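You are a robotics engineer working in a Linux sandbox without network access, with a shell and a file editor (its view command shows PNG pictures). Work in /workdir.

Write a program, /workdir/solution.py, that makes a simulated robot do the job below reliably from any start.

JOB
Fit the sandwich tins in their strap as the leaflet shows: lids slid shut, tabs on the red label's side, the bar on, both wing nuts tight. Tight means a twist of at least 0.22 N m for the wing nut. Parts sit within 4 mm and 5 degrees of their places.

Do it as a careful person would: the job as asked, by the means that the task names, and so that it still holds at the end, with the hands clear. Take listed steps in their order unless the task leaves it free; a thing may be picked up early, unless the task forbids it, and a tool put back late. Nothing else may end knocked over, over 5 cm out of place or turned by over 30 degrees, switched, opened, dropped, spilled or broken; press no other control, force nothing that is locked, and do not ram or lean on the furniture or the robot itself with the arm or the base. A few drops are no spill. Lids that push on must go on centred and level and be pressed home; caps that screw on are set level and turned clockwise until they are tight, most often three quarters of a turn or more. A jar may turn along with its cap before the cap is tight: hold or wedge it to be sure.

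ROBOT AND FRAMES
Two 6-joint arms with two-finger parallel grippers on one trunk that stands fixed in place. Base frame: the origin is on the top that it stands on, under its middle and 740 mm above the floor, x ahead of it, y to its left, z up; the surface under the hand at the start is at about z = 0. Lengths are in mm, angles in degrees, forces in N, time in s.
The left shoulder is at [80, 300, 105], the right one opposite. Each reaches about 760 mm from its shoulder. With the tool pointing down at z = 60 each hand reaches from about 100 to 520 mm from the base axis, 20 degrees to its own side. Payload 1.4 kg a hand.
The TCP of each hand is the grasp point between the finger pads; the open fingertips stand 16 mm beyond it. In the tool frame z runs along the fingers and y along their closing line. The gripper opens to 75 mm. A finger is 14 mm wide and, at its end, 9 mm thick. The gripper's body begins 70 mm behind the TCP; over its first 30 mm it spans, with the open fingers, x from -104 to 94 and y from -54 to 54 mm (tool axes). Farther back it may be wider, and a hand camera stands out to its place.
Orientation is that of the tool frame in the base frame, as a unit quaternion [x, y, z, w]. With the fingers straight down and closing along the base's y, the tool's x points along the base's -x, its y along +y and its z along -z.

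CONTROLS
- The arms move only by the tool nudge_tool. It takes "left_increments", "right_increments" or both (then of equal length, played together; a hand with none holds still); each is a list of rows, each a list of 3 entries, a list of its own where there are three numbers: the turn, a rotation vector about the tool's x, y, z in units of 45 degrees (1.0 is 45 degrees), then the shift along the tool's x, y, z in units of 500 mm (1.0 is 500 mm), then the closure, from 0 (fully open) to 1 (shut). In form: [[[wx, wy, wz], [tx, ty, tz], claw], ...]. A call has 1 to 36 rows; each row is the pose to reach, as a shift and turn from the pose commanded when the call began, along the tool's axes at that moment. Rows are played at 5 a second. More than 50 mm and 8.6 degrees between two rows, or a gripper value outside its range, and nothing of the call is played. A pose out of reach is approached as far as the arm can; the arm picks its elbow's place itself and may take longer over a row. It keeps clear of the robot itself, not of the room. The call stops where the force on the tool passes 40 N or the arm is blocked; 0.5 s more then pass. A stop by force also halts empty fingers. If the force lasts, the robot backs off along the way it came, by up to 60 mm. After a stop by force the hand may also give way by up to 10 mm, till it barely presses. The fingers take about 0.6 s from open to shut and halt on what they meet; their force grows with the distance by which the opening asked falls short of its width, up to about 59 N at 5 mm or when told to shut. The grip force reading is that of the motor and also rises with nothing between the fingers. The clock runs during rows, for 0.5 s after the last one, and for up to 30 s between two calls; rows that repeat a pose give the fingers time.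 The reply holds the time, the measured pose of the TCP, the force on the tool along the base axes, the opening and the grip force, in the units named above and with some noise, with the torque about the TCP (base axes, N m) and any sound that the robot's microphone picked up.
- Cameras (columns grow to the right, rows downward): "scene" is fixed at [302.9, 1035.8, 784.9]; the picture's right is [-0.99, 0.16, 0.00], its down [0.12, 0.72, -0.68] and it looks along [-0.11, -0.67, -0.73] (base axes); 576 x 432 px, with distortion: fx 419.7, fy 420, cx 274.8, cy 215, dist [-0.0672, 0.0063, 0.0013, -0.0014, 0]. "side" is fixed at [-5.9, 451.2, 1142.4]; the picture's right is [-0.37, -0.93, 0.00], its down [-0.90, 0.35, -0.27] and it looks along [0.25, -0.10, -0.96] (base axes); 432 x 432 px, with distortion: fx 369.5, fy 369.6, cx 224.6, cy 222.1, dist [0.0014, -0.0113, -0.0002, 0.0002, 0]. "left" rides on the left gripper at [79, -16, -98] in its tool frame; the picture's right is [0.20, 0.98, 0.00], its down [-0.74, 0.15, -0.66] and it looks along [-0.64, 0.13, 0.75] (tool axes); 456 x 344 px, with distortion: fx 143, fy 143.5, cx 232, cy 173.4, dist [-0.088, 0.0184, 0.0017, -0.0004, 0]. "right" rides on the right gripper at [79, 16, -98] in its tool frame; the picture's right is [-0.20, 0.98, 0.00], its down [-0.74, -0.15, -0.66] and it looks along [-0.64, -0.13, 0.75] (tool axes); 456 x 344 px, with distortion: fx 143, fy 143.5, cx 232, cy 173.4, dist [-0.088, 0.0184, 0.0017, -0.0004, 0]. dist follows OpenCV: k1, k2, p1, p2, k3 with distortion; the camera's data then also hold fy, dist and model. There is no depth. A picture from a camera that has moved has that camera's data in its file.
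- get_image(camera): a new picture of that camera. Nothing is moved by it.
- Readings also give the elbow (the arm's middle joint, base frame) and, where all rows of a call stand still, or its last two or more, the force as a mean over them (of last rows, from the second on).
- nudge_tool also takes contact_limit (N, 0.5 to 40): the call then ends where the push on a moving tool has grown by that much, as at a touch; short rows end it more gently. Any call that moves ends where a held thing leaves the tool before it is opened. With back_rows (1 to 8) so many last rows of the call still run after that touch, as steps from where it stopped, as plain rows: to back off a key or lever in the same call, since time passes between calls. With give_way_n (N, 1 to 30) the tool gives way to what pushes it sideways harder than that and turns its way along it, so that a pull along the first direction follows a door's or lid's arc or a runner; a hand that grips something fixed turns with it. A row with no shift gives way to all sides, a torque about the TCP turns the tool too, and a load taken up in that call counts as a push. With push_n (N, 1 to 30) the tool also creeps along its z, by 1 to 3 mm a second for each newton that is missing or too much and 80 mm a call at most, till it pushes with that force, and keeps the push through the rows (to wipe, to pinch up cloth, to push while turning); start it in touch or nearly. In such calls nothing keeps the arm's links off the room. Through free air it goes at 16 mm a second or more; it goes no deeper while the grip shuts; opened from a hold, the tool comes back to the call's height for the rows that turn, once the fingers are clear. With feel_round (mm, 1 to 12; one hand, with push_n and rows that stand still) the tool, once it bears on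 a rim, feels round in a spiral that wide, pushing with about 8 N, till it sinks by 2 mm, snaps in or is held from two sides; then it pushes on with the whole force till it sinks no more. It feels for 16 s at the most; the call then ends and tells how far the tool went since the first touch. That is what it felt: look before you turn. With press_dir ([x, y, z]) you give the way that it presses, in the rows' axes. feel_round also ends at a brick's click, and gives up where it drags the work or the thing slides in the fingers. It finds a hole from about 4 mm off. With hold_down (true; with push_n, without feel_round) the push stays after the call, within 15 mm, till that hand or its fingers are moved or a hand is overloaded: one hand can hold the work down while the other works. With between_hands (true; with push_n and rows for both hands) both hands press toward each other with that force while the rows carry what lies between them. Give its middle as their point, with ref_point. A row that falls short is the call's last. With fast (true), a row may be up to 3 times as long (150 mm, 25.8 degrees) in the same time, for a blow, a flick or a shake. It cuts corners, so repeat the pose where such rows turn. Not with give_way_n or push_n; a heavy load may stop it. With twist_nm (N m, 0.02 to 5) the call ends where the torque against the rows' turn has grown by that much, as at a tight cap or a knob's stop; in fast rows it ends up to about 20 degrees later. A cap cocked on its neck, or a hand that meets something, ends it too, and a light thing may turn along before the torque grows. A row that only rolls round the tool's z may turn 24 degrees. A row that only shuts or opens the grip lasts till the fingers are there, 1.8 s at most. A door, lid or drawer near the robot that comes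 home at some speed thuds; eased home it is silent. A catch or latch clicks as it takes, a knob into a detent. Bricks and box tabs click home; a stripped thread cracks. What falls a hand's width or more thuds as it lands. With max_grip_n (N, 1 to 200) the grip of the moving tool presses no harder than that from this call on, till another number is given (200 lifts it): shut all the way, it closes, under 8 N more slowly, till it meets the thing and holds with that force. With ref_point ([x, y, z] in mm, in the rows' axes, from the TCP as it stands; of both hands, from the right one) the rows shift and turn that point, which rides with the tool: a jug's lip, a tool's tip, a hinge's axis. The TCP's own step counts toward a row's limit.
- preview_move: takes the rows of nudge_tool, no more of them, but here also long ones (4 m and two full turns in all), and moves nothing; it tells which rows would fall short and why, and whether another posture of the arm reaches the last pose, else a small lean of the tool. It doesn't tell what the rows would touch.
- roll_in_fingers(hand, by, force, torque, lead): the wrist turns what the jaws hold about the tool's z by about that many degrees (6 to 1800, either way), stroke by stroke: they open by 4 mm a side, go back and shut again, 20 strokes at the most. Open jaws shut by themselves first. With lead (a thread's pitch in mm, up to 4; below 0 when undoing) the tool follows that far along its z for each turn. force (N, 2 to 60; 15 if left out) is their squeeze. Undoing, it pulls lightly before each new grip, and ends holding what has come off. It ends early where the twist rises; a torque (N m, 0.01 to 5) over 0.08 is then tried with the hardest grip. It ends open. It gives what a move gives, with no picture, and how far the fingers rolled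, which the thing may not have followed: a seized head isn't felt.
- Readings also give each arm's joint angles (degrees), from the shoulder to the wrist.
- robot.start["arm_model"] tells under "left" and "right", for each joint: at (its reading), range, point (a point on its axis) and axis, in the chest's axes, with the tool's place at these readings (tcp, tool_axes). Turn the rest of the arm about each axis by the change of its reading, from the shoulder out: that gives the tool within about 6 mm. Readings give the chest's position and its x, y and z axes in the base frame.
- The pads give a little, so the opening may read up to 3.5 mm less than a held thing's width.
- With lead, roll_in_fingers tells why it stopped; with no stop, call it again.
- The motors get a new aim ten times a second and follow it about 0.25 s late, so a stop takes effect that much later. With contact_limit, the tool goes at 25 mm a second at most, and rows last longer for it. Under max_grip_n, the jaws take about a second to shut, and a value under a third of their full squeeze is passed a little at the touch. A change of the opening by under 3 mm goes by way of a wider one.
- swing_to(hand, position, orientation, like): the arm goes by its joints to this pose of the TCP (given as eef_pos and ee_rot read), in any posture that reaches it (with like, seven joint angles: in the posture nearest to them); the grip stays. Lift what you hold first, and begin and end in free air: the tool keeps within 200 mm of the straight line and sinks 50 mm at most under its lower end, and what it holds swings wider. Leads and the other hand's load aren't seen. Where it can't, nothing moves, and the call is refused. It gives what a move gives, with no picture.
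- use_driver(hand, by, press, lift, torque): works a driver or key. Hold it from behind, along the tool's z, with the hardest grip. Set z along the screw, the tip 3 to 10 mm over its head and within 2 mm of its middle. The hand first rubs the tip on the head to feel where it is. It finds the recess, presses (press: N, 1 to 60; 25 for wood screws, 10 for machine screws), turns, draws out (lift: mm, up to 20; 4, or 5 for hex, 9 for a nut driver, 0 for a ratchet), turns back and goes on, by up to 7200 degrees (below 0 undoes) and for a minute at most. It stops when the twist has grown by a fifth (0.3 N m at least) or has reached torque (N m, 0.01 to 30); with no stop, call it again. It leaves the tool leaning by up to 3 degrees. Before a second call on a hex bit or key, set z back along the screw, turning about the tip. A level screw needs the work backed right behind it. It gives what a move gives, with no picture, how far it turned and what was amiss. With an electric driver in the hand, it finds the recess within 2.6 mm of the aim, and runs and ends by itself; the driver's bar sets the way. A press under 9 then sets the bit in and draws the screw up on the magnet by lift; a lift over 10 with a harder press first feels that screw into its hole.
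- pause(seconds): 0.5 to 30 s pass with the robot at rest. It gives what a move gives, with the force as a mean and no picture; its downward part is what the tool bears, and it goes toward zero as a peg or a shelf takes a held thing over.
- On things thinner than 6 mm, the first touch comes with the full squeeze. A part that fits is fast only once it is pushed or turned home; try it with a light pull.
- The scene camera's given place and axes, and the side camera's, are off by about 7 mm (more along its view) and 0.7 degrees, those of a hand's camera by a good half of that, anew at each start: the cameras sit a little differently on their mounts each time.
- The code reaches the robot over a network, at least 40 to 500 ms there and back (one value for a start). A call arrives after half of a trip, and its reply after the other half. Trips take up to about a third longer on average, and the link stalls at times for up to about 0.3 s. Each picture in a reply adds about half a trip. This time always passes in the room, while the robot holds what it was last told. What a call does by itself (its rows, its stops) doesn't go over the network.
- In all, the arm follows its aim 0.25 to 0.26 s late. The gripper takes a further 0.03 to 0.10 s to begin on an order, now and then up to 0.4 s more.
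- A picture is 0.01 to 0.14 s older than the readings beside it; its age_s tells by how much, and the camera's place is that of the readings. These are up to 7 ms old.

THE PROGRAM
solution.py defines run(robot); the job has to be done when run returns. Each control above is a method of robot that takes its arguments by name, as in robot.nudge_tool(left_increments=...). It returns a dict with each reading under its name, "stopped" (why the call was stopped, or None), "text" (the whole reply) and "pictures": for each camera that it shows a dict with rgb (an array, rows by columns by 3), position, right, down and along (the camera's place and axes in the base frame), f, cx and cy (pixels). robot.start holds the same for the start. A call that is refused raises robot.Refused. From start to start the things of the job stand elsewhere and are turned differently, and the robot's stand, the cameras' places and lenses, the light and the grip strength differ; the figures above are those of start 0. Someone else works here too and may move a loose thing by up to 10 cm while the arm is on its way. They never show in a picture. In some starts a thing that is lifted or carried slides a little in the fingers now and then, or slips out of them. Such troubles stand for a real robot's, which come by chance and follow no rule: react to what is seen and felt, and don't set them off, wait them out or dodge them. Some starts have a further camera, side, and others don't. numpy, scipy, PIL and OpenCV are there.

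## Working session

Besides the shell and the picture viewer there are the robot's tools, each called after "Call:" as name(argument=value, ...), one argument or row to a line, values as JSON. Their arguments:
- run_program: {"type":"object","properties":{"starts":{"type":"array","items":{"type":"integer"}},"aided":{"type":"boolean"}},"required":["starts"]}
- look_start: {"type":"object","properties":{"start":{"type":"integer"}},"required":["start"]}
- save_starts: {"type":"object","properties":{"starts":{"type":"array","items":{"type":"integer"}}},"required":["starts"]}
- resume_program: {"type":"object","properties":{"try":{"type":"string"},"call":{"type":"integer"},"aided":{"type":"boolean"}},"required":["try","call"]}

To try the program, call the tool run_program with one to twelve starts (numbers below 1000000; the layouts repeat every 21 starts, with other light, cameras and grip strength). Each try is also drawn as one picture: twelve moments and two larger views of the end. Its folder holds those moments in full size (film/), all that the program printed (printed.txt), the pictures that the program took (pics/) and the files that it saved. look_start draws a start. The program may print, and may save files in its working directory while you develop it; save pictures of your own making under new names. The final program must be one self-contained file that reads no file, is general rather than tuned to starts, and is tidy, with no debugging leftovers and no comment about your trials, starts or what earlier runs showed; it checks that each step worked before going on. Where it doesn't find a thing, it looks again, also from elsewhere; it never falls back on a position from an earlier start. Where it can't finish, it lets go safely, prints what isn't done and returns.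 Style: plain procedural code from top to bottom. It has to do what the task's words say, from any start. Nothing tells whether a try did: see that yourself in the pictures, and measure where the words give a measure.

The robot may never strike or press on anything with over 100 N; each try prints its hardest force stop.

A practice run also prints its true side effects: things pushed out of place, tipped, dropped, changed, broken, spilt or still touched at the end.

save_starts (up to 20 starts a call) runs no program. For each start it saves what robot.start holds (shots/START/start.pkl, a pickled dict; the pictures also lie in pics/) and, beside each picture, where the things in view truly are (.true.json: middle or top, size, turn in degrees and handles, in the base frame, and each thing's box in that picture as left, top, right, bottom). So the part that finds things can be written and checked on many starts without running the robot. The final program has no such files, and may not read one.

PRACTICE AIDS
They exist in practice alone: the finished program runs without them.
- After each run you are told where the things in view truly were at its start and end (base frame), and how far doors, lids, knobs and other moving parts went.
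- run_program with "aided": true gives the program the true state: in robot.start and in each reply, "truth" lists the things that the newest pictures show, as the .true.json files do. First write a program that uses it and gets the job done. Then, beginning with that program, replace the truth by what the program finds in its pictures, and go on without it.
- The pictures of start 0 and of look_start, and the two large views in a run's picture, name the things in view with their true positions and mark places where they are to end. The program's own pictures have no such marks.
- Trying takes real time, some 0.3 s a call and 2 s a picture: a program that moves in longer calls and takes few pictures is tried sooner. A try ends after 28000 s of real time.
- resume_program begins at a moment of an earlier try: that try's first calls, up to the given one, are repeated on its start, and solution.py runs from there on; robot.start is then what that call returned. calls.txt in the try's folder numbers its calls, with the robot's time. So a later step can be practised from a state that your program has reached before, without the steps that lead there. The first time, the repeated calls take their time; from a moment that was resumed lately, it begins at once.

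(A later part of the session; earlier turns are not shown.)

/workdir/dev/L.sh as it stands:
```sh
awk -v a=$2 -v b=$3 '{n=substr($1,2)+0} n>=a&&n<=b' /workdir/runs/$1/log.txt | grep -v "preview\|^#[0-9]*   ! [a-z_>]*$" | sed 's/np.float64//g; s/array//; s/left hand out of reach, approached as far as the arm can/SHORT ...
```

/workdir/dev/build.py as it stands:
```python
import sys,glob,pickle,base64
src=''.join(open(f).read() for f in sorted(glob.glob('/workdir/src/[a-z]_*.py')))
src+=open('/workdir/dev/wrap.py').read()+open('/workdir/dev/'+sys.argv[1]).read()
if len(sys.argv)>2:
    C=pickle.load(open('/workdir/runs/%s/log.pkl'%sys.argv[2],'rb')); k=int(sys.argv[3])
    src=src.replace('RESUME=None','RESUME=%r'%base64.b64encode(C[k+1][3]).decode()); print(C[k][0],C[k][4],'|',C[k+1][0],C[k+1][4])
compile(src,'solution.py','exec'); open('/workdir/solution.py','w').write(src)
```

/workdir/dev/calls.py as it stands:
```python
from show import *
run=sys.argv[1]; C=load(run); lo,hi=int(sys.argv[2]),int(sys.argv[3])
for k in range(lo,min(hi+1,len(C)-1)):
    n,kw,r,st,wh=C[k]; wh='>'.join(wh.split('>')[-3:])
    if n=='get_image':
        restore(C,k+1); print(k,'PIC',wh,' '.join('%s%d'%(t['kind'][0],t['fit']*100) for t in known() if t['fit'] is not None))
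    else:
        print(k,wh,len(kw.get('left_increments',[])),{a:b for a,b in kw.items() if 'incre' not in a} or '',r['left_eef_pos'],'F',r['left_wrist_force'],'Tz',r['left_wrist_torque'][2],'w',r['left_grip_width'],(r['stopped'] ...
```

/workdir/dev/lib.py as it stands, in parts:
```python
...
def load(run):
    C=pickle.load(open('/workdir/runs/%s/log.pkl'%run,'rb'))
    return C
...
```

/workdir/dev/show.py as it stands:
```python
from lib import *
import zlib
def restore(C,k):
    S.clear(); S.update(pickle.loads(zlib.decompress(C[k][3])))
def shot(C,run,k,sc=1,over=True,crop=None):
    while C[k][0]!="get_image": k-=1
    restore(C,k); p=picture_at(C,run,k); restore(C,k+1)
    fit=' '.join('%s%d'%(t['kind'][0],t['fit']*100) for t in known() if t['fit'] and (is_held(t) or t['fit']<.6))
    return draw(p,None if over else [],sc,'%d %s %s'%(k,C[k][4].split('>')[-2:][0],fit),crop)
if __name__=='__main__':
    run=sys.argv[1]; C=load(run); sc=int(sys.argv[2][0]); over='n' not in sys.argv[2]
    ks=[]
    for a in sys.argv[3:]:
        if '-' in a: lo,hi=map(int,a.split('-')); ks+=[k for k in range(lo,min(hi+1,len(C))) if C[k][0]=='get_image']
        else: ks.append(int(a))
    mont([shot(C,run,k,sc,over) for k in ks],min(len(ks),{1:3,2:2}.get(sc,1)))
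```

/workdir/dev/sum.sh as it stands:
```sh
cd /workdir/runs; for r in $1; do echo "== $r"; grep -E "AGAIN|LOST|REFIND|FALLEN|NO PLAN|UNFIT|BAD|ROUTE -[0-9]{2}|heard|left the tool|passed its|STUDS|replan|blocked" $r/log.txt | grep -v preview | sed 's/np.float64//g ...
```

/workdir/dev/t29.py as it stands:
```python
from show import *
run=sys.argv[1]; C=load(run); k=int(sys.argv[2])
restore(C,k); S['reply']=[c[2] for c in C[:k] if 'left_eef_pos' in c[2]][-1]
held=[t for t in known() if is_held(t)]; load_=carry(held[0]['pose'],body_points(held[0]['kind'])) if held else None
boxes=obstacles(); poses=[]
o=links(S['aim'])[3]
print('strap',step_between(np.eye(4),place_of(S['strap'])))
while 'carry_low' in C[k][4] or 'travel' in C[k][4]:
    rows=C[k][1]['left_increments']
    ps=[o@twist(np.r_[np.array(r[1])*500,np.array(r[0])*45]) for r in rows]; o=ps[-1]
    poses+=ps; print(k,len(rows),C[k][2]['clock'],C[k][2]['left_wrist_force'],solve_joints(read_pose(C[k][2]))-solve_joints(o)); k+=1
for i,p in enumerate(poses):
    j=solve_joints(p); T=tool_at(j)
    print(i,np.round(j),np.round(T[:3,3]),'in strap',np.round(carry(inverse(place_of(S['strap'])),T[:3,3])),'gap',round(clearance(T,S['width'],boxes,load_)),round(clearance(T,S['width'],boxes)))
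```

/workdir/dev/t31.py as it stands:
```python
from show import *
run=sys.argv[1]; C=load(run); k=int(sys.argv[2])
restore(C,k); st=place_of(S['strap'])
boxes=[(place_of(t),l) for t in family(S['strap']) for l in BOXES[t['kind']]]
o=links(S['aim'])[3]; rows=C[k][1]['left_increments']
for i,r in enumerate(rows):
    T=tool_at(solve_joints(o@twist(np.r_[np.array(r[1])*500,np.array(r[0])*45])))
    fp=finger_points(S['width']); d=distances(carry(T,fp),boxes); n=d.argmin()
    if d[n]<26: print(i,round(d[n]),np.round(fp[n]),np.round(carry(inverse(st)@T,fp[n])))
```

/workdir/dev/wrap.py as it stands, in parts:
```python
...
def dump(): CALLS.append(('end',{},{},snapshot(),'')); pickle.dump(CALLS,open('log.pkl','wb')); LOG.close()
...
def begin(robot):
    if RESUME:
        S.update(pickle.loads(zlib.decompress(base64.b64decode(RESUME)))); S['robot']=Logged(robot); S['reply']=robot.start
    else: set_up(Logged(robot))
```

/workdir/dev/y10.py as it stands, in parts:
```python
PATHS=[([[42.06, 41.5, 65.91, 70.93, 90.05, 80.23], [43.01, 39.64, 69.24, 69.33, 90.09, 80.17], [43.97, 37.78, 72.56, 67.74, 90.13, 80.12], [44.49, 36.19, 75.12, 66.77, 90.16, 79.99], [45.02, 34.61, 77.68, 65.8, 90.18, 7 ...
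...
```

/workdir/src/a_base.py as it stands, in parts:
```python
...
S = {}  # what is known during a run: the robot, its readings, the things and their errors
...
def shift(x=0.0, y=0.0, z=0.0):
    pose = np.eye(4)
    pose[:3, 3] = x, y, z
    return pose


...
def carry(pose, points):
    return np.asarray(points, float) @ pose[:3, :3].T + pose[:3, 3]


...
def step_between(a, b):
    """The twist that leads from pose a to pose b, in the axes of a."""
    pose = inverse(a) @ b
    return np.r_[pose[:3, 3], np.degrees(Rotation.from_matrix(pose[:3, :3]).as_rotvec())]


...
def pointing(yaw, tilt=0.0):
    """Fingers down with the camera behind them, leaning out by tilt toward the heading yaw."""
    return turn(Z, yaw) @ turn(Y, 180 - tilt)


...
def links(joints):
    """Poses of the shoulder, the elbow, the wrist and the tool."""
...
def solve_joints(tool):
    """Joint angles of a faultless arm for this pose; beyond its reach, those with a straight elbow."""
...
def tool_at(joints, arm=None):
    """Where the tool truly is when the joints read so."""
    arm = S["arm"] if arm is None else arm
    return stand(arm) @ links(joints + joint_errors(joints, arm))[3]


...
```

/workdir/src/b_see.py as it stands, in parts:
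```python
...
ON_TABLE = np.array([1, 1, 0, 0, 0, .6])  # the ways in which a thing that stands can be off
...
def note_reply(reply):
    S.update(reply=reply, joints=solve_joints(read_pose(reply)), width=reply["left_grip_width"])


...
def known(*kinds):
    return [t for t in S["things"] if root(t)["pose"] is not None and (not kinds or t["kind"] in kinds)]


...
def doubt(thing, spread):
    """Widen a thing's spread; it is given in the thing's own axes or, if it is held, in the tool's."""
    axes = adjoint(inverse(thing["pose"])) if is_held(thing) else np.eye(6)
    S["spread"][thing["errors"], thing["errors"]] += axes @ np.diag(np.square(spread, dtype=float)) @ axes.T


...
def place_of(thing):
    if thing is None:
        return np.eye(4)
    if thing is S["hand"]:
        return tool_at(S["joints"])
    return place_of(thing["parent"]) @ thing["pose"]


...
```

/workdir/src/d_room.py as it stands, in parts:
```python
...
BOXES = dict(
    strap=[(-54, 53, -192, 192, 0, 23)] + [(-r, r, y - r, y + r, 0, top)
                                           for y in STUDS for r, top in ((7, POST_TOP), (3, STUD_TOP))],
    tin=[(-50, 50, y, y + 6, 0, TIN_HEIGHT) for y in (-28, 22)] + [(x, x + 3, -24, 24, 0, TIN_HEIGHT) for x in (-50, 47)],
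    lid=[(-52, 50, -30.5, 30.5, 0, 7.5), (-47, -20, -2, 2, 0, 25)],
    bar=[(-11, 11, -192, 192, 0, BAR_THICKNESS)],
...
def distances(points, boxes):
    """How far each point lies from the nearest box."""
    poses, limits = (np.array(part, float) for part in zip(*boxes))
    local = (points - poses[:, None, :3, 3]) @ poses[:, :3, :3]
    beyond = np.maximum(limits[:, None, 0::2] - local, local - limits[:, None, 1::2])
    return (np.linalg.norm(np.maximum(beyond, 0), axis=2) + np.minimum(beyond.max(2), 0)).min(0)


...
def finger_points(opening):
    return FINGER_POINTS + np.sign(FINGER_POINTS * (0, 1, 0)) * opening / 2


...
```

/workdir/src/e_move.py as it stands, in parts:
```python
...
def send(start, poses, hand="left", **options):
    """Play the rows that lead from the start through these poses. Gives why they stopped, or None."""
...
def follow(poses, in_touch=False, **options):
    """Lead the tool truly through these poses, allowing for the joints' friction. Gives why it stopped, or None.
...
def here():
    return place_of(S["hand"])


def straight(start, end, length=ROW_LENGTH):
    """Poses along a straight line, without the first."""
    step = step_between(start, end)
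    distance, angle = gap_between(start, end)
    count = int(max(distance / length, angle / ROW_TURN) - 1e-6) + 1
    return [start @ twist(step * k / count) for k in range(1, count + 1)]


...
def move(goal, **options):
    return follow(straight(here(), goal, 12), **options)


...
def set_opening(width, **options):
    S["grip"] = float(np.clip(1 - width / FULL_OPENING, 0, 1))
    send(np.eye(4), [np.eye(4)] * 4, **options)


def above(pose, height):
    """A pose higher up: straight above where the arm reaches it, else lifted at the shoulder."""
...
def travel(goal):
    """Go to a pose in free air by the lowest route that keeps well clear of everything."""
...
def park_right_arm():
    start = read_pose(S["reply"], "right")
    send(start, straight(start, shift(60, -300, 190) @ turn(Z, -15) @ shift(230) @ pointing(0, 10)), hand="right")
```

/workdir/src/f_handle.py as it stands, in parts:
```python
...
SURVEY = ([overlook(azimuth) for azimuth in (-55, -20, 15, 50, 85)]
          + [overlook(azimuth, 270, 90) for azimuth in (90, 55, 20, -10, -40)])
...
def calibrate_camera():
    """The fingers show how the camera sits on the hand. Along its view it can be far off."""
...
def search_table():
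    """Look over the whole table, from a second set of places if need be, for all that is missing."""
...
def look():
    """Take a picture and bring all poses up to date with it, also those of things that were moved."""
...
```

```bash
cd /workdir/runs; grep -H "REFIND" 0{1,2}*/log.txt | grep -v "None\|strap" | sed 's/np.float64//g; s/array//' | awk '{print}' | cut -c1-130 | tail -50
```

```text
014_start13/log.txt:#758 REFIND nut [ 62.5 190.7  -0.    0.   -0.  -55.3]
015_start21/log.txt:#48 REFIND tin [106.2   3.7  -0.   -0.    0.   96.9]
015_start21/log.txt:#51 REFIND tin [   4.3 -110.8   -0.    -0.     0.   -99.6]
015_start21/log.txt:#63 REFIND tin [145.1 181.8   0.    0.    0.  113.2]
015_start21/log.txt:#66 REFIND tin [ 104.5 -203.5   -0.     0.     0.  -113.2]
015_start26/log.txt:#98 REFIND tin [ 50.6   5.5   0.    0.    0.  177.9]
015_start29/log.txt:#112 REFIND tin [-49.4  19.4   0.    0.    0.   -2.4]
015_start32/log.txt:#363 REFIND lid [ 3.5 14.6 -0.  -0.  -0.   1.9]
017_start21/log.txt:#47 REFIND tin [  2.2 -23.7   0.    0.    0.  167.1]
017_start21/log.txt:#82 REFIND tin [  97.2  100.3    0.    -0.    -0.  -163.9]
017_start21/log.txt:#85 REFIND lid [155.  -19.3   0.    0.    0.  -50.6]
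017_start21/log.txt:#91 REFIND tin [-119.3  -70.1    0.     0.     0.   -16.1]
017_start21/log.txt:#94 REFIND tin [  95.6  100.3    0.    -0.    -0.  -163.3]
017_start21/log.txt:#103 REFIND tin [-119.8  -68.8    0.     0.     0.   -16.6]
017_start26/log.txt:#151 REFIND lid [ 21.  -47.7  -0.    0.    0.   -7.7]
017_start49/log.txt:#565 REFIND nut [-133.7  132.6    0.     0.    -0.   -87.9]
017_start49/log.txt:#568 REFIND nut [  25.5   36.6   -0.    -0.    -0.  -141.3]
017_start51/log.txt:#29 REFIND tin [ 50.9 -17.6   0.    0.    0.    0.2]
017_start51/log.txt:#100 REFIND tin [-37.5  56.7   0.    0.    0.    0.1]
018_start51/log.txt:#168 REFIND tin [19.9  6.2  0.   0.   0.   0.7]
021_start26/log.txt:#47 REFIND tin (([ -2.3,  22.5,   0. ,   0. ,   0. , 171.3]), (0.85))
021_start26/log.txt:#138 REFIND tin (([25.3, 10.1,  0. ,  0. ,  0. ,  0.2]), (0.82))
021_start26/log.txt:#215 REFIND lid (([  2.1, -20.1,   0. ,   0. ,   0. ,  -0.8]), (0.85))
021_start26/log.txt:#284 REFIND lid (([  4.2, -29. ,   0. ,   0. ,   0. ,   2.2]), (0.63))
021_start26/log.txt:#284 REFIND lid (([  4.2, -29. ,   0. ,   0. ,   0. ,   2.2]), (0.63))
021_start26/log.txt:#456 REFIND lid (([-12.9, -20.9,   0. ,   0. ,   0. ,   1.8]), (0.86))
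021_start26/log.txt:#598 REFIND bar (([ 106.4, -197.9,    0. ,    0. ,    0. ,   39.5]), (0.68))
021_start26/log.txt:#601 REFIND bar (([ 141.9, -226.3,    0. ,   -0. ,    0. ,  -32.5]), (0.58))
021_start51/log.txt:#49 REFIND tin (([  5.6,  24.8,   0. ,   0. ,   0. , 174.4]), (0.67))
021_start51/log.txt:#180 REFIND tin (([-47.9,   5.6,   0. ,   0. ,   0. , 170.3]), (0.82))
021_start51/log.txt:#309 REFIND lid (([-13.7,  -1.1,   0. ,   0. ,   0. ,   0.2]), (0.84))
021_start51/log.txt:#725 REFIND nut (([ -22.7,   28.2,    0. ,   -0. ,   -0. , -173.5]), (0.71))
021_start51/log.txt:#889 REFIND nut (([ -21.4, -144.6,    0. ,    0. ,    0. ,    7.6]), (0.6))
021_start51/log.txt:#892 REFIND nut (([-64.7, -83.9,   0. ,   0. ,   0. , 120.5]), (0.5))
022_start117/log.txt:#101 REFIND tin (([35.8, 20.9,  0. ,  0. ,  0. , -0.1]), (0.82))
022_start117/log.txt:#494 REFIND nut (([-36.7, -77.2,   0. ,   0. ,   0. ,  -5.7]), (0.82))
022_start121/log.txt:#145 REFIND lid (([-90.1,  27.1,   0. ,   0. ,   0. ,  -3.5]), (0.86))
022_start124/log.txt:#297 REFIND lid (([28.3, -5.7,  0. ,  0. ,  0. , -0.2]), (0.86))
023_start115/log.txt:#31 REFIND tin (([ 46.2,  32. ,   0. ,   0. ,   0. , 177.6]), (0.72))
024_start126/log.txt:#250 REFIND bar (([ -98.7, -220. ,    0. ,   -0. ,    0. ,  128.1]), (0.6))
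024_start128/log.txt:#56 REFIND tin (([-43.5, -55. ,  -0. ,  -0. ,  -0. ,  -0.1]), (0.68))
024_start129/log.txt:#177 REFIND lid (([ -77.9, -152.2,    0. ,   -0. ,   -0. , -172.4]), (0.74))
024_start129/log.txt:#180 REFIND lid (([ -22.2, -118.6,    0. ,    0. ,    0. ,  179. ]), (0.7))
024_start129/log.txt:#237 REFIND lid (([ -6.7, -50.5,   0. ,   0. ,   0. ,   4. ]), (0.85))
024_start129/log.txt:#414 REFIND nut (([ 85.8,  38.4,   0. ,   0. ,   0. , -34. ]), (0.64))
024_start129/log.txt:#536 REFIND nut (([ 12.6, -30.9,   0. ,   0. ,   0. ,  33.9]), (0.52))
024_start132/log.txt:#204 REFIND lid (([29.6, -6.5,  0. ,  0. ,  0. , -4.9]), (0.86))
024_start132/log.txt:#277 REFIND lid (([31.5, 59.4, -0. ,  0. ,  0. , -1.4]), (0.86))
024_start132/log.txt:#495 REFIND nut (([-42.2,  31.8,   0. ,   0. ,   0. , 114.7]), (0.62))
024_start137/log.txt:#284 REFIND lid (([ 39.4, -88.3,  -0. ,  -0. ,   0. ,  -9.3]), (0.8))
```

```bash
cd /workdir/dev; cat > t32.py <<'E'
from show import *
for run in sys.argv[1:]:
    C=load(run); last=None; out=[]
    for k,c in enumerate(C[:-1]):
        if c[0]=='get_image' and k>30:
            restore(C,k+1); st=S['strap']
            if st['pose'] is None or not st['fit']: continue
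            p=place_of(st)
            if last is not None:
                d=step_between(last,p)
                if np.abs(d[:2]).max()>4 or abs(d[5])>1.5: out.append('%d %s %s'%(k,c[4].split('>')[2:4],np.round(d[[0,1,5]])))
            last=p
    print(run,*out,sep='\n   ')
E
python t32.py 024_start130 024_start126 024_start131 024_start135 024_start139 024_start141 024_start132 024_start129 022_start115 022_start117 022_start119 022_start121 022_start122 022_start123 022_start124 022_start125
```

```text
024_start130
   346 ['start_nut', 'bring'] [  1. -16.   0.]
024_start126
024_start131
024_start135
024_start139
024_start141
024_start132
024_start129
022_start115
   652 ['tighten_nut', 'regrip_nut'] [-1.  5. -0.]
022_start117
022_start119
022_start121
022_start122
022_start123
022_start124
022_start125
```

```bash
cd /workdir/dev; python calls.py 024_start130 340 347; python t29.py 024_start130 344 | cut -c1-100;  python t31.py 024_start130 344
```

```text
340 grasp>close_on>set_opening 4 {'max_grip_n': 65} [224.0, 489.0, 21.6] F [-0.1, 0.1, 2.3] Tz 0.0 w 33.6 
341 fetch>pick>move 3  [224.2, 488.5, 46.2] F [-0.3, 0.5, -1.2] Tz -0.01 w 33.6 
342 PIC pick>see_held>look s69 t81 l85 b85 n77
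343 start_nut>bring>carry_low 36  [266.6, 37.5, 90.9] F [-1.3, 1.9, -1.4] Tz 0.01 w 33.6 
344 start_nut>bring>carry_low 4  [304.1, 80.2, 111.1] F [1.9, -1.5, 0.4] Tz 0.02 w 33.6 
345 PIC bring>see_held>look s58 l33 l32 l41 b81 n80
346 PIC bring>locate>look s76 l46 l33 l50 b84 n81
347 bring>carry_low>travel 3  [306.7, 61.8, 112.6] F [-2.3, 1.9, -1.2] Tz 0.04 w 33.6 
strap [319.26 261.07   0.     0.     0.    -4.55]
344 4 601.5 [1.9, -1.5, 0.4] [ 99.45  13.58 -26.63  12.85  -0.98  18.59]
0 [-50.   8. 112.  61.  89.  -1.] [219. 495.  60.] in strap [-118.  226.   60.] gap 56 56
1 [-54.   9. 109.  63.  89. -10.] [205. 515.  66.] in strap [-134.  244.   66.] gap 79 79
2 [-59.   9. 108.  64.  89. -19.] [184. 533.  70.] in strap [-157.  260.   70.] gap 101 101
3 [-59.   9. 108.  64.  89. -19.] [184. 533.  70.] in strap [-157.  260.   70.] gap 101 101
```

```bash
cd /workdir/dev; python t29.py 024_start130 343 | cut -c1-100;  python t31.py 024_start130 343
```

```text
strap [319.26 261.07   0.     0.     0.    -4.55]
343 36 600.1 [-1.3, 1.9, -1.4] [-0.04  0.44 -0.52  0.36  0.38  0.51]
344 4 601.5 [1.9, -1.5, 0.4] [-0.13  0.13  0.26 -0.47  0.37  0.33]
0 [-49.   8. 114.  58.  89.  -0.] [220. 491.  47.] in strap [-117.  221.   47.] gap 49 49
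1 [-48.   5. 117.  57.  89.  -2.] [216. 480.  46.] in strap [-120.  210.   46.] gap 46 46
2 [-47.   3. 120.  57.  89.  -5.] [212. 469.  44.] in strap [-123.  199.   44.] gap 45 45
3 [-44.  -1. 124.  56.  89.  -3.] [210. 448.  44.] in strap [-124.  177.   44.] gap 41 41
4 [-39.  -3. 126.  57.  89.  -3.] [214. 428.  44.] in strap [-119.  158.   44.] gap 24 24
5 [-34.  -5. 127.  59.  89.  -2.] [216. 408.  51.] in strap [-114.  138.   51.] gap 22 22
6 [-28.  -7. 128.  59.  89.  -1.] [220. 388.  51.] in strap [-109.  119.   51.] gap 13 13
7 [-23.  -8. 129.  60.  88.  -0.] [224. 369.  53.] in strap [-104.  100.   53.] gap 15 15
8 [-17. -10. 126.  64.  88.   3.] [229. 350.  71.] in strap [-97.  81.  71.] gap 23 23
9 [-11. -10. 126.  64.  88.   4.] [233. 330.  73.] in strap [-92.  62.  73.] gap 18 18
10 [ -5.  -9. 125.  64.  88.   6.] [237. 311.  73.] in strap [-86.  43.  73.] gap 15 15
11 [  1.  -9. 124.  65.  88.   7.] [240. 291.  77.] in strap [-81.  24.  77.] gap 19 19
12 [  7.  -9. 124.  65.  88.   9.] [237. 270.  77.] in strap [-82.   3.  77.] gap 20 20
13 [ 14. -10. 125.  65.  88.  11.] [228. 248.  77.] in strap [-90. -20.  77.] gap 22 22
14 [ 21. -11. 128.  63.  88.  16.] [214. 224.  67.] in strap [-102.  -45.   67.] gap 22 22
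15 [ 26. -11. 131.  60.  88.  18.] [206. 213.  55.] in strap [-109.  -57.   55.] gap 17 17
16 [ 30. -10. 133.  57.  88.  20.] [198. 201.  43.] in strap [-116.  -69.   43.] gap 16 16
17 [ 37.  -9. 132.  57.  88.  25.] [190. 178.  44.] in strap [-123.  -93.   44.] gap 28 28
18 [ 41.  -6. 129.  57.  88.  27.] [187. 157.  44.] in strap [-124. -114.   44.] gap 24 24
19 [ 43.  -5. 128.  57.  88.  28.] [189. 148.  45.] in strap [-121. -123.   45.] gap 24 24
20 [ 45.  -3. 126.  57.  88.  28.] [190. 139.  46.] in strap [-119. -132.   46.] gap 22 22
21 [ 47.   1. 122.  57.  88.  29.] [195. 119.  46.] in strap [-113. -152.   46.] gap 16 16
22 [ 49.   3. 120.  57.  88.  29.] [196. 109.  46.] in strap [-111. -161.   46.] gap 21 21
23 [ 50.   5. 118.  57.  88.  29.] [198. 100.  46.] in strap [-108. -170.   46.] gap 19 19
24 [ 51.   7. 116.  57.  88.  29.] [200.  91.  45.] in strap [-105. -179.   45.] gap 20 20
25 [ 52.   9. 114.  57.  88.  28.] [202.  81.  44.] in strap [-103. -189.   44.] gap 25 25
26 [ 52.  11. 111.  58.  88.  29.] [207.  72.  44.] in strap [ -97. -198.   44.] gap 25 25
27 [ 52.  13. 109.  58.  88.  29.] [212.  62.  44.] in strap [ -91. -206.   44.] gap 22 22
28 [ 52.  16. 105.  59.  88.  27.] [221.  54.  44.] in strap [ -82. -214.   44.] gap 16 16
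29 [ 52.  18. 102.  60.  88.  24.] [230.  46.  44.] in strap [ -72. -221.   44.] gap 15 15
30 [52. 20. 99. 61. 88. 23.] [237.  43.  47.] in strap [ -64. -224.   47.] gap 16 16
31 [51. 21. 97. 62. 88. 21.] [245.  40.  50.] in strap [ -57. -226.   50.] gap 18 18
32 [50. 22. 94. 64. 88. 20.] [252.  38.  53.] in strap [ -49. -228.   53.] gap 21 21
33 [50. 23. 91. 66. 88. 19.] [258.  38.  65.] in strap [ -44. -227.   65.] gap 26 26
34 [49. 23. 88. 69. 88. 18.] [262.  40.  78.] in strap [ -39. -225.   78.] gap 24 24
35 [49. 23. 85. 72. 88. 16.] [267.  40.  90.] in strap [ -34. -224.   90.] gap 25 25
36 [48. 23. 81. 75. 88. 15.] [272.  42. 103.] in strap [ -30. -223.  103.] gap 30 30
37 [45. 23. 80. 77. 87.  8.] [289.  59. 109.] in strap [ -14. -204.  109.] gap 16 16
38 [41. 22. 81. 77. 87. -1.] [304.  83. 113.] in strap [  -1. -179.  113.] gap 15 24
39 [41. 22. 81. 77. 87. -1.] [304.  83. 113.] in strap [  -1. -179.  113.] gap 15 24
4 24 [-38. -29. -21.] [-71. 161.  65.]
5 22 [-46. -33. -29.] [-58. 138.  80.]
6 13 [-46. -33. -29.] [-53. 115.  80.]
7 19 [-31. -25. -12.] [-65.  91.  65.]
8 26 [-20. -22.   1.] [-70.  69.  70.]
9 18 [-27. -24.  -8.] [-58.  49.  81.]
10 15 [-27. -18.  -8.] [-56.  33.  81.]
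11 19 [-23.  18.  -4.] [-61.  46.  80.]
12 20 [-27.  24.  -8.] [-58.  30.  85.]
13 22 [-27. -24.  -8.] [-62. -43.  85.]
15 22 [-46.  19. -29.] [-63. -40.  84.]
16 18 [-53.  36. -38.] [-60. -38.  81.]
19 24 [-57.  20. -42.] [ -61. -114.   87.]
20 22 [-53.  20. -38.] [ -63. -124.   84.]
21 16 [-50.  34. -34.] [ -57. -130.   80.]
22 21 [-38.  29. -21.] [ -66. -143.   67.]
23 19 [-38.  29. -21.] [ -63. -153.   67.]
24 20 [-38.  29. -21.] [ -60. -164.   66.]
26 26 [-65.  42. -51.] [ -22. -179.   95.]
27 22 [-16.  22.   5.] [ -69. -191.   39.]
28 16 [-9. 20. 14.] [ -66. -199.   30.]
29 15 [-4. 20. 16.] [ -60. -205.   28.]
30 16 [ 4. 20. 16.] [ -60. -204.   31.]
31 18 [ 6. 20. 16.] [ -54. -206.   34.]
32 21 [ 6. 20. 16.] [ -46. -208.   37.]
33 26 [-20.  22.   1.] [ -16. -216.   65.]
34 24 [-9. 20. 14.] [ -23. -211.   64.]
35 25 [-7. 20. 16.] [ -19. -210.   74.]
```

```bash
cd /workdir; cat > dev/y11.py <<'E'
def run(robot):
    begin(robot); park_right_arm(); travel(SURVEY[0]); calibrate_camera(); search_table()
    set_opening(34); st=S['strap']
    def gap(p): return distances(carry(p,finger_points(S['width'])),[(place_of(st),l) for l in BOXES['strap']]).min()
    def probe(name,poses):
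        base=place_of(st); travel(base@poses[0]); look(); base=place_of(st); out=[]
        for p in poses:
            move(base@p); g=distances(carry(here(),finger_points(S['width'])),[(base,l) for l in BOXES['strap']]).min()
            doubt(st,2*ON_TABLE); look(); d=step_between(base,place_of(st)); out.append('%.0f:%.1f'%(g,np.linalg.norm(carry(place_of(st),(0,-180,0))-carry(base,(0,-180,0)))))
            if np.linalg.norm(d[:2])>4: break
        print(name,*out); move(base@poses[0]); move(above(here(),60))
    probe('front',[shift(x,-202,46)@pointing(0) for x in range(-84,-36,4)])
    probe('side',[shift(-40,y,46)@pointing(0) for y in range(-244,-204,4)])
    probe('side0',[shift(0,y,46)@pointing(0) for y in range(-244,-204,4)])
    for x in (-76,-70,-64,-58):
        base=place_of(st); a,b=[base@shift(x,y,46)@pointing(0) for y in (-300,-100)]
        travel(a); look(); base=place_of(st); g=min(gap(p) for p in straight(a,b,4))
        follow(straight(a,b,21)); doubt(st,4*ON_TABLE); look(); print('pass',x,round(g),step_between(base,place_of(st)))
        move(above(here(),60))
    dump()
E
python dev/build.py y11.py
```

```text
(no output)
```

Call:
run_program(
  starts=[130],
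)

```text
start 130: the program ran to its end; ended at 157 s after 123 calls; force stops 0; side effects: none; picture: runs/028_start130/film.png
truly, at the start (base frame, mm): tin strap middle [319.0, 258.0, 39.0], turned -95.0 degrees; sandwich tin middle [270.0, 542.0, 24.0], turned -69.0 degrees; sliding lid middle [232.0, -4.0, 13.0], turned -90.0 degrees; sandwich tin middle [221.0, 665.0, 24.0], turned -109.0 degrees; sliding lid middle [223.0, -113.0, 13.0], turned -105.0 degrees; sandwich tin middle [409.0, 531.0, 24.0], turned -90.0 degrees; sliding lid middle [403.0, 6.0, 13.0], turned -83.0 degrees; sandwich tin middle [363.0, 643.0, 24.0], turned -106.0 degrees; sliding lid middle [354.0, -141.0, 13.0], turned -98.0 degrees; locking bar middle [433.0, 270.0, 18.0], turned -90.0 degrees; wing nut middle [158.0, 415.0, 11.0], turned -77.0 degrees; wing nut middle [145.0, 134.0, 11.0], turned -46.0 degrees; bar rest middle [433.0, 270.0, 7.0], turned -90.0 degrees; tin strap leaflet middle [600.0, 297.0, 133.0], turned -84.0 degrees
truly, at the end (base frame, mm): tin strap middle [327.0, 266.0, 39.0], turned -93.0 degrees; sandwich tin middle [270.0, 542.0, 24.0], turned -69.0 degrees; sliding lid middle [232.0, -4.0, 13.0], turned -90.0 degrees; sandwich tin middle [221.0, 665.0, 24.0], turned -109.0 degrees; sliding lid middle [223.0, -113.0, 13.0], turned -105.0 degrees; sandwich tin middle [409.0, 531.0, 24.0], turned -90.0 degrees; sliding lid middle [403.0, 6.0, 13.0], turned -83.0 degrees; sandwich tin middle [363.0, 643.0, 24.0], turned -106.0 degrees; sliding lid middle [354.0, -141.0, 13.0], turned -98.0 degrees; locking bar middle [433.0, 270.0, 18.0], turned -90.0 degrees; wing nut middle [158.0, 415.0, 11.0], turned -77.0 degrees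; wing nut middle [145.0, 134.0, 11.0], turned -46.0 degrees; bar rest middle [433.0, 270.0, 7.0], turned -90.0 degrees; tin strap leaflet middle [600.0, 297.0, 133.0], turned -84.0 degrees
front 22:0.6 20:0.6 16:0.5 13:0.7 10:0.7 7:0.8 7:0.7 4:0.7 3:0.8 3:1.4 -1:7.0 -2:13.2
side 27:0.2 24:0.3 19:0.4 16:0.3 14:0.4 9:0.4 5:0.5 4:0.5 3:0.7 0:4.8
side0 25:0.1 22:0.1 18:0.1 14:0.1 11:0.1 8:0.1 4:0.2 4:0.2 3:0.1 2:4.3
pass -76 16 [-0.2 -1.1  0.   0.   0.   0. ]
pass -70 12 [-0.1 -0.5 -0.  -0.  -0.   0. ]
pass -64 8 [ 0.  -0.5  0.  -0.  -0.   0. ]
pass -58 6 [ 0.  -0.4  0.   0.   0.  -0. ]
```

```bash
cd /workdir; head -3 runs/024_start127/calls.txt | cut -c1-150; grep -v preview runs/024_start127/calls.txt | sed -n 283,288p | cut -c1-150; grep -c preview runs/024_start127/calls.txt
```

```text
1 1.8 s nudge_tool
2 5.1 s nudge_tool
3 7.3 s nudge_tool
313 592.3 s nudge_tool
314 592.8 s get_image
315 604.5 s nudge_tool
316 605.9 s nudge_tool
317 606.3 s get_image
318 622.0 s nudge_tool
30
```

```bash
cd /workdir/dev; python - <<'E'
s=open('y10.py').read().split('\n')[0]
open('y12.py','w').write(s+'''
def run(robot):
    begin(robot); note_reply(robot.pause(seconds=.5)); js=[np.array(j) for j in PATHS[0][0]]
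    look(); base=place_of(S['strap']); print(S['joints'],S['width'],[t['fit'] for t in known()]); a=0
    for k in (6,12,18,20,22,24,26,28,30):
        send(links(S['aim'])[3],[links(j)[3] for j in js[a:k+1]]); S['aim']=js[k]; a=k+1
        F=S['reply']['left_wrist_force']; j=S['joints']; doubt(S['strap'],2*ON_TABLE); look()
        print(k,j-js[k],step_between(base,place_of(S['strap'])),round(S['strap']['fit'] or 0,2),F)
    dump()
''')
E
cd ..; python dev/build.py y12.py 024_start127 284
```

```text
get_image complete>slide_lid>start_lid>bring>fetch>pick>see_held>look | nudge_tool complete>slide_lid>start_lid>bring>carry_low
```

Call:
resume_program(
  try="024_start127",
  call=314,
)

```text
start 127: the program ran to its end; ended at 611 s after 20 calls; force stops 0; side effects: strap lid3 is still touched; picture: runs/029_start127/film.png
truly, at the start (base frame, mm): tin strap middle [312.0, 268.0, 39.0], turned -90.0 degrees; sandwich tin middle [277.0, 539.0, 24.0], turned -92.0 degrees; sliding lid middle [229.0, 12.0, 13.0], turned -89.0 degrees; sandwich tin middle [176.0, 666.0, 24.0], turned -104.0 degrees; sliding lid middle [248.0, -133.0, 13.0], turned -56.0 degrees; sandwich tin middle [440.0, 543.0, 24.0], turned -81.0 degrees; sliding lid middle [372.0, -5.0, 13.0], turned -83.0 degrees; sandwich tin middle [332.0, 682.0, 24.0], turned -94.0 degrees; sliding lid middle [416.0, -110.0, 13.0], turned -79.0 degrees; locking bar middle [440.0, 276.0, 18.0], turned -95.0 degrees; wing nut middle [125.0, 403.0, 11.0], turned -87.0 degrees; wing nut middle [161.0, 198.0, 11.0], turned -34.0 degrees; bar rest middle [440.0, 276.0, 7.0], turned -95.0 degrees; tin strap leaflet middle [605.0, 258.0, 133.0], turned -85.0 degrees
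truly, at the end (base frame, mm): tin strap middle [312.0, 268.0, 39.0], turned -90.0 degrees; sandwich tin middle [312.0, 146.0, 27.0], turned -90.0 degrees; sliding lid middle [311.0, 146.0, 58.0], turned -90.0 degrees; sandwich tin middle [313.0, 228.0, 27.0], turned 90.0 degrees; sliding lid middle [312.0, 308.0, 58.0], turned -90.0 degrees; sandwich tin middle [314.0, 308.0, 27.0], turned -90.0 degrees; sliding lid middle [312.0, 228.0, 58.0], turned -90.0 degrees; sandwich tin middle [313.0, 390.0, 27.0], turned -90.0 degrees; sliding lid middle [200.0, 259.0, 87.0], turned -77.0 degrees; locking bar middle [440.0, 276.0, 18.0], turned -95.0 degrees; wing nut middle [125.0, 403.0, 11.0], turned -87.0 degrees; wing nut middle [161.0, 198.0, 11.0], turned -34.0 degrees; bar rest middle [440.0, 276.0, 7.0], turned -95.0 degrees; tin strap leaflet middle [605.0, 258.0, 133.0], turned -85.0 degrees
[42.  41.5 65.8 71.1 90.2 80.5] 60.5 [np.float64(0.7950241509547082), None, np.float64(0.85901071294893), None, None, None, np.float64(0.8219806458157868), np.float64(0.840298822148185), np.float64(0.8235061644751599), np.float64(0.7408279047061703), np.float64(0.8466850226766907), np.float64(0.7855740157594571), np.float64(0.8158786709756152)]
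6 [-0.2 -0.5  0.4  0.  -0.2  0.1] [ 0.3 -1.5  0.   0.  -0.   0. ] 0.78 [-0.9, 1.8, -0.7]
12 [ 0.1 -0.  -0.3  0.8  0.2  0.4] [ 0.4 -2.2  0.   0.  -0.  -0.1] 0.62 [0.6, -1.6, -0.6]
18 [ 0.1 -0.2 -0.1  0.5  0.2  0.6] [ 0.9 -2.4  0.   0.  -0.  -0. ] 0.64 [0.8, -1.3, 0.1]
20 [ 0.  -0.2 -0.   0.1  0.1  0.4] [ 1.1 -1.7  0.  -0.  -0.   0.1] 0.6 [1.3, -1.5, -1.1]
22 [-0.1 -0.3 -0.1 -0.1  0.1  0.3] [ 0.8 -1.7  0.  -0.  -0.  -0.1] 0.72 [-0.2, -0.9, -0.9]
24 [-0.1 -0.4 -0.  -0.1  0.2  0.1] [ 0.5 -1.4 -0.  -0.   0.  -0.2] 0.71 [1.0, -0.9, 0.5]
26 [-0.  -0.3  0.3 -0.5  0.1  0.2] [ 0.3 -1.8 -0.  -0.   0.  -0.2] 0.78 [-0.3, -0.5, -0.6]
28 [-0.2  0.  -0.4 -0.   0.1  0. ] [ 0.5 -1.5 -0.  -0.   0.  -0. ] 0.79 [-0.8, 1.0, -0.2]
30 [-0.3 -0.4  0.2 -0.3  0.1  0.2] [ 0.3 -1.8 -0.  -0.   0.   0.1] 0.73 [-0.6, -0.1, -1.6]
```

```bash
cd /workdir; sed -i 's/for k in (6,12,18,20,22,24,26,28,30)/for k in (35,)/' dev/y12.py; python dev/build.py y12.py 024_start127 284
```

```text
get_image complete>slide_lid>start_lid>bring>fetch>pick>see_held>look | nudge_tool complete>slide_lid>start_lid>bring>carry_low
```

Call:
resume_program(
  try="024_start127",
  call=314,
)

```text
start 127: the program ran to its end; ended at 595 s after 4 calls; force stops 0; side effects: strap lid3 is still touched; picture: runs/030_start127/film.png
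truly, at the start (base frame, mm): tin strap middle [312.0, 268.0, 39.0], turned -90.0 degrees; sandwich tin middle [277.0, 539.0, 24.0], turned -92.0 degrees; sliding lid middle [229.0, 12.0, 13.0], turned -89.0 degrees; sandwich tin middle [176.0, 666.0, 24.0], turned -104.0 degrees; sliding lid middle [248.0, -133.0, 13.0], turned -56.0 degrees; sandwich tin middle [440.0, 543.0, 24.0], turned -81.0 degrees; sliding lid middle [372.0, -5.0, 13.0], turned -83.0 degrees; sandwich tin middle [332.0, 682.0, 24.0], turned -94.0 degrees; sliding lid middle [416.0, -110.0, 13.0], turned -79.0 degrees; locking bar middle [440.0, 276.0, 18.0], turned -95.0 degrees; wing nut middle [125.0, 403.0, 11.0], turned -87.0 degrees; wing nut middle [161.0, 198.0, 11.0], turned -34.0 degrees; bar rest middle [440.0, 276.0, 7.0], turned -95.0 degrees; tin strap leaflet middle [605.0, 258.0, 133.0], turned -85.0 degrees
truly, at the end (base frame, mm): tin strap middle [312.0, 268.0, 39.0], turned -90.0 degrees; sandwich tin middle [312.0, 146.0, 27.0], turned -90.0 degrees; sliding lid middle [311.0, 146.0, 58.0], turned -90.0 degrees; sandwich tin middle [313.0, 228.0, 27.0], turned 90.0 degrees; sliding lid middle [312.0, 308.0, 58.0], turned -90.0 degrees; sandwich tin middle [313.0, 308.0, 27.0], turned -90.0 degrees; sliding lid middle [312.0, 229.0, 58.0], turned -90.0 degrees; sandwich tin middle [313.0, 391.0, 27.0], turned -90.0 degrees; sliding lid middle [213.0, 371.0, 89.0], turned -86.0 degrees; locking bar middle [440.0, 276.0, 18.0], turned -95.0 degrees; wing nut middle [125.0, 403.0, 11.0], turned -87.0 degrees; wing nut middle [161.0, 198.0, 11.0], turned -34.0 degrees; bar rest middle [440.0, 276.0, 7.0], turned -95.0 degrees; tin strap leaflet middle [605.0, 258.0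, 133.0], turned -85.0 degrees
[42.  41.5 65.8 71.1 90.2 80.5] 60.2 [np.float64(0.795434315585728), None, np.float64(0.8565619948365055), None, None, None, np.float64(0.8187272594014974), np.float64(0.8371719600999212), np.float64(0.7489519546336282), np.float64(0.7339987309023883), np.float64(0.8503234196041133), np.float64(0.7907159831675072), np.float64(0.8151262691779245)]
35 [-0.4 -0.5 -0.2  0.4 -0.  -0.1] [ 0.3 -1.9  0.  -0.   0.  -0. ] 0.78 [-0.9, 0.3, -1.1]
```

```bash
cd /workdir; cat > solution.py <<'E'
def run(robot):
    print(robot.start['clock'], robot.pause(seconds=.5)['left_eef_pos'])
E
cat runs/030_start127/calls.txt | tail -6; grep -n "" runs/024_start127/calls.txt | sed -n 308,318p
```

```text
313 592.3 s nudge_tool
314 582.8 s get_image
315 584.4 s pause
316 584.8 s get_image
317 594.0 s nudge_tool
318 594.5 s get_image
308:308 584.7 s nudge_tool
309:309 585.2 s get_image
310:310 587.2 s nudge_tool
311:311 587.8 s get_image
312:312 590.8 s nudge_tool
313:313 592.3 s nudge_tool
314:314 592.8 s get_image
315:315 604.5 s nudge_tool
316:316 605.9 s nudge_tool
317:317 606.3 s get_image
318:318 622.0 s nudge_tool
```

Call:
resume_program(
  try="024_start127",
  call=315,
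)

```text
start 127: the program ran to its end; ended at 596 s after 1 calls; force stops 0; side effects: strap lid3 is still touched; picture: runs/031_start127/film.png
truly, at the start (base frame, mm): tin strap middle [312.0, 268.0, 39.0], turned -90.0 degrees; sandwich tin middle [277.0, 539.0, 24.0], turned -92.0 degrees; sliding lid middle [229.0, 12.0, 13.0], turned -89.0 degrees; sandwich tin middle [176.0, 666.0, 24.0], turned -104.0 degrees; sliding lid middle [248.0, -133.0, 13.0], turned -56.0 degrees; sandwich tin middle [440.0, 543.0, 24.0], turned -81.0 degrees; sliding lid middle [372.0, -5.0, 13.0], turned -83.0 degrees; sandwich tin middle [332.0, 682.0, 24.0], turned -94.0 degrees; sliding lid middle [416.0, -110.0, 13.0], turned -79.0 degrees; locking bar middle [440.0, 276.0, 18.0], turned -95.0 degrees; wing nut middle [125.0, 403.0, 11.0], turned -87.0 degrees; wing nut middle [161.0, 198.0, 11.0], turned -34.0 degrees; bar rest middle [440.0, 276.0, 7.0], turned -95.0 degrees; tin strap leaflet middle [605.0, 258.0, 133.0], turned -85.0 degrees
truly, at the end (base frame, mm): tin strap middle [312.0, 268.0, 39.0], turned -90.0 degrees; sandwich tin middle [312.0, 146.0, 27.0], turned -90.0 degrees; sliding lid middle [311.0, 146.0, 58.0], turned -90.0 degrees; sandwich tin middle [313.0, 228.0, 27.0], turned 90.0 degrees; sliding lid middle [312.0, 308.0, 58.0], turned -90.0 degrees; sandwich tin middle [314.0, 308.0, 27.0], turned -90.0 degrees; sliding lid middle [312.0, 228.0, 58.0], turned -90.0 degrees; sandwich tin middle [313.0, 390.0, 27.0], turned -90.0 degrees; sliding lid middle [213.0, 370.0, 89.0], turned -86.0 degrees; locking bar middle [440.0, 276.0, 18.0], turned -95.0 degrees; wing nut middle [125.0, 403.0, 11.0], turned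 -87.0 degrees; wing nut middle [161.0, 198.0, 11.0], turned -34.0 degrees; bar rest middle [440.0, 276.0, 7.0], turned -95.0 degrees; tin strap leaflet middle [605.0, 258.0, 133.0], turned -85.0 degrees
594.5 [226.8, 374.6, 94.4]
```

```bash
cd /workdir/dev; python - <<'E'
s=open('y10.py').read().split('\n')[0]
open('y12.py','w').write(s+'''
def run(robot):
    begin(robot); note_reply(robot.pause(seconds=.5)); js=[np.array(j) for j in PATHS[0][0]]
    look(); base=place_of(S['strap'])
    for dx in (4,8,12,16,20,24):
        ps=[shift(dx*min(1,max(0,i-12)/5))@links(j)[3] for i,j in enumerate(js)]
        send(links(S['aim'])[3],ps); S['aim']=solve_joints(ps[-1])
        F=S['reply']['left_wrist_force']; j=S['joints']; doubt(S['strap'],2*ON_TABLE); look()
        d=step_between(base,place_of(S['strap']))
        print(dx,j-S['aim'],d,round(S['strap']['fit'] or 0,2),F)
        if np.abs(d).max()>6: break
        travel(tool_at(js[0]))
    dump()
''')
E
cd ..; python dev/build.py y12.py 024_start127 284
```

```text
get_image complete>slide_lid>start_lid>bring>fetch>pick>see_held>look | nudge_tool complete>slide_lid>start_lid>bring>carry_low
```

Call:
resume_program(
  try="024_start127",
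  call=314,
)

```text
start 127: the program ran to its end; ended at 695 s after 20 calls; force stops 0; side effects: strap lid3 is still touched; picture: runs/032_start127/film.png
truly, at the start (base frame, mm): tin strap middle [312.0, 268.0, 39.0], turned -90.0 degrees; sandwich tin middle [277.0, 539.0, 24.0], turned -92.0 degrees; sliding lid middle [229.0, 12.0, 13.0], turned -89.0 degrees; sandwich tin middle [176.0, 666.0, 24.0], turned -104.0 degrees; sliding lid middle [248.0, -133.0, 13.0], turned -56.0 degrees; sandwich tin middle [440.0, 543.0, 24.0], turned -81.0 degrees; sliding lid middle [372.0, -5.0, 13.0], turned -83.0 degrees; sandwich tin middle [332.0, 682.0, 24.0], turned -94.0 degrees; sliding lid middle [416.0, -110.0, 13.0], turned -79.0 degrees; locking bar middle [440.0, 276.0, 18.0], turned -95.0 degrees; wing nut middle [125.0, 403.0, 11.0], turned -87.0 degrees; wing nut middle [161.0, 198.0, 11.0], turned -34.0 degrees; bar rest middle [440.0, 276.0, 7.0], turned -95.0 degrees; tin strap leaflet middle [605.0, 258.0, 133.0], turned -85.0 degrees
truly, at the end (base frame, mm): tin strap middle [302.0, 405.0, 39.0], turned -101.0 degrees; sandwich tin middle [280.0, 283.0, 27.0], turned -101.0 degrees; sliding lid middle [279.0, 283.0, 58.0], turned -101.0 degrees; sliding lid middle [309.0, 444.0, 58.0], turned -101.0 degrees; sandwich tin middle [310.0, 444.0, 27.0], turned -101.0 degrees; sliding lid middle [295.0, 366.0, 58.0], turned -101.0 degrees; sandwich tin middle [324.0, 525.0, 27.0], turned -100.0 degrees; sliding lid middle [353.0, -35.0, 37.0], turned -50.0 degrees; locking bar middle [440.0, 276.0, 18.0], turned -95.0 degrees; wing nut middle [125.0, 403.0, 11.0], turned -87.0 degrees; wing nut middle [161.0,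 198.0, 11.0], turned -34.0 degrees; bar rest middle [440.0, 276.0, 7.0], turned -95.0 degrees; tin strap leaflet middle [605.0, 258.0, 133.0], turned -85.0 degrees
4 [-0.4 -0.4 -0.2  0.4  0.  -0.1] [ 0.3 -1.9  0.   0.  -0.  -0.1] 0.79 [-1.5, 0.0, -1.0]
8 [-0.2 -0.3 -0.1  0.1 -0.   0. ] [ 0.3 -2.   0.   0.  -0.   0. ] 0.81 [-1.1, -0.4, -2.0]
12 [ 0.1 -0.4  0.1  0.1 -0.1  0.5] [ 0.2 -2.   0.   0.  -0.   0. ] 0.82 [-1.6, -1.0, -0.4]
16 [-0.2 -0.7  0.4 -0.  -0.2  0. ] [-0.3 -1.8  0.   0.  -0.  -0.1] 0.82 [-1.7, -1.0, -0.9]
20 [-0.1  0.1 -0.  -0.1 -0.3  0.1] [-0.3 -1.8  0.   0.  -0.  -0.1] 0.24 [-1.1, -0.3, -0.1]
24 [-0.7 -0.2 -0.1  0.1 -0.5 -0.5] [-0.2 -1.8  0.   0.  -0.  -0.1] 0.24 [-1.2, -1.0, -1.4]
```

```bash
cd /workdir/dev; bash L.sh 024_start129 400 440 140 | head -30; echo; bash L.sh 024_start132 480 520 140 | head -30; echo;  bash L.sh 024_start128 305 345 140 | head -40
```

```text
#400 replan nut 5.35 15.56
#400 plan nut 170 [(0, 35, 0, False)]
#410 grip nut [ 0.2 -1.3 -1.   0.3 -0.  -1.4] 0.48 [1.3, 0.7, 0.9]
#411 BAD WIDTH nut 0.0 35
#414 REFIND nut (([ 85.8,  38.4,   0. ,   0. ,   0. , -34. ]), (0.64))
#414 plan nut 192 [(0, 35, 0, False)]
#417 replan nut 8.91 80.6
#417 plan nut 183 [(22, 35, 20, False)]
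#418 ROUTE -6.27 [(17.17051493328526), (2.866461471272094)]
#429 grip nut [-0.1 -0.7 -0.1  0.2 -0.3  0. ] 0.72 [-0.5, -1.5, 2.2]
#432 held 33.7 [ 0.3 -0.   0.1  0.1 -0.  -0.1] 0.79
#432 carry nut 16 5 [31, 31, 22, 22, 22, 27, 22, 87, 91]

#486 grip nut [ 0.7  0.4 -0.1 -0.1 -0.   0.1] 0.43 [0.6, -0.7, 0.4]
#489 held 33.7 [ 0.9 -0.1  0.4  0.1  0.3  0.7] 0.79
#489 carry nut 13 12 [25, 22, 22, 22, 22, 71, 91]
#490   ! bring>carry_low stopped in row 12 (left hand): the held thing left the tool
#492 LOST nut 0.0
#495 REFIND nut (([-42.2,  31.8,   0. ,   0. ,   0. , 114.7]), (0.62))
#495 AGAIN nut
#495 plan nut 180 [(0, 35, 0, False)]
#498 replan nut 7.07 103.79
#498 plan nut 187 [(0, 35, 0, False)]
#501 replan nut 5.89 157.73
#501 plan nut 181 [(0, 35, 0, False)]
#504 replan nut 3.56 94.27
#504 plan nut 180 [(0, 35, 0, False)]
#507 replan nut 6.78 122.91
#507 plan nut 187 [(0, 35, 0, False)]
#510 replan nut 9.42 35.81
#510 plan nut 177 [(0, 35, 0, False)]
#520 grip nut [-0.2  0.6 -0.1  0.1  0.  -0.1] 0.36 [-0.6, -0.1, 0.7]

#307 left bar [-0.8  0.1 52.5  0.   0.   0. ] 0.86
#307 plan nut 98 [(85, 14.8, 56, True)]
#310 replan nut 11.99 19.35
#310 plan nut 87 [(111, 14.8, 71, True)]
#319   ! grasp>ease stopped in row
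#321   ! grasp>ease stopped in row
#323   ! grasp>ease stopped in row
#325   ! grasp>ease stopped in row
#326 grip nut [ 0.9  0.5 -4.5  0.1 -0.  -0.2] 0.83 [-0.8, -0.8, -0.4]
#328 plan nut 86 [(118, 14.8, 86, True)]
#337   ! grasp>ease stopped in row
#339   ! grasp>ease stopped in row
#341   ! grasp>ease stopped in row
#343   ! grasp>ease stopped in row
#344 grip nut [ 1.4 -0.3 -3.9  0.1  0.2 -0. ] 0.81 [-0.5, -0.6, 1.2]
```

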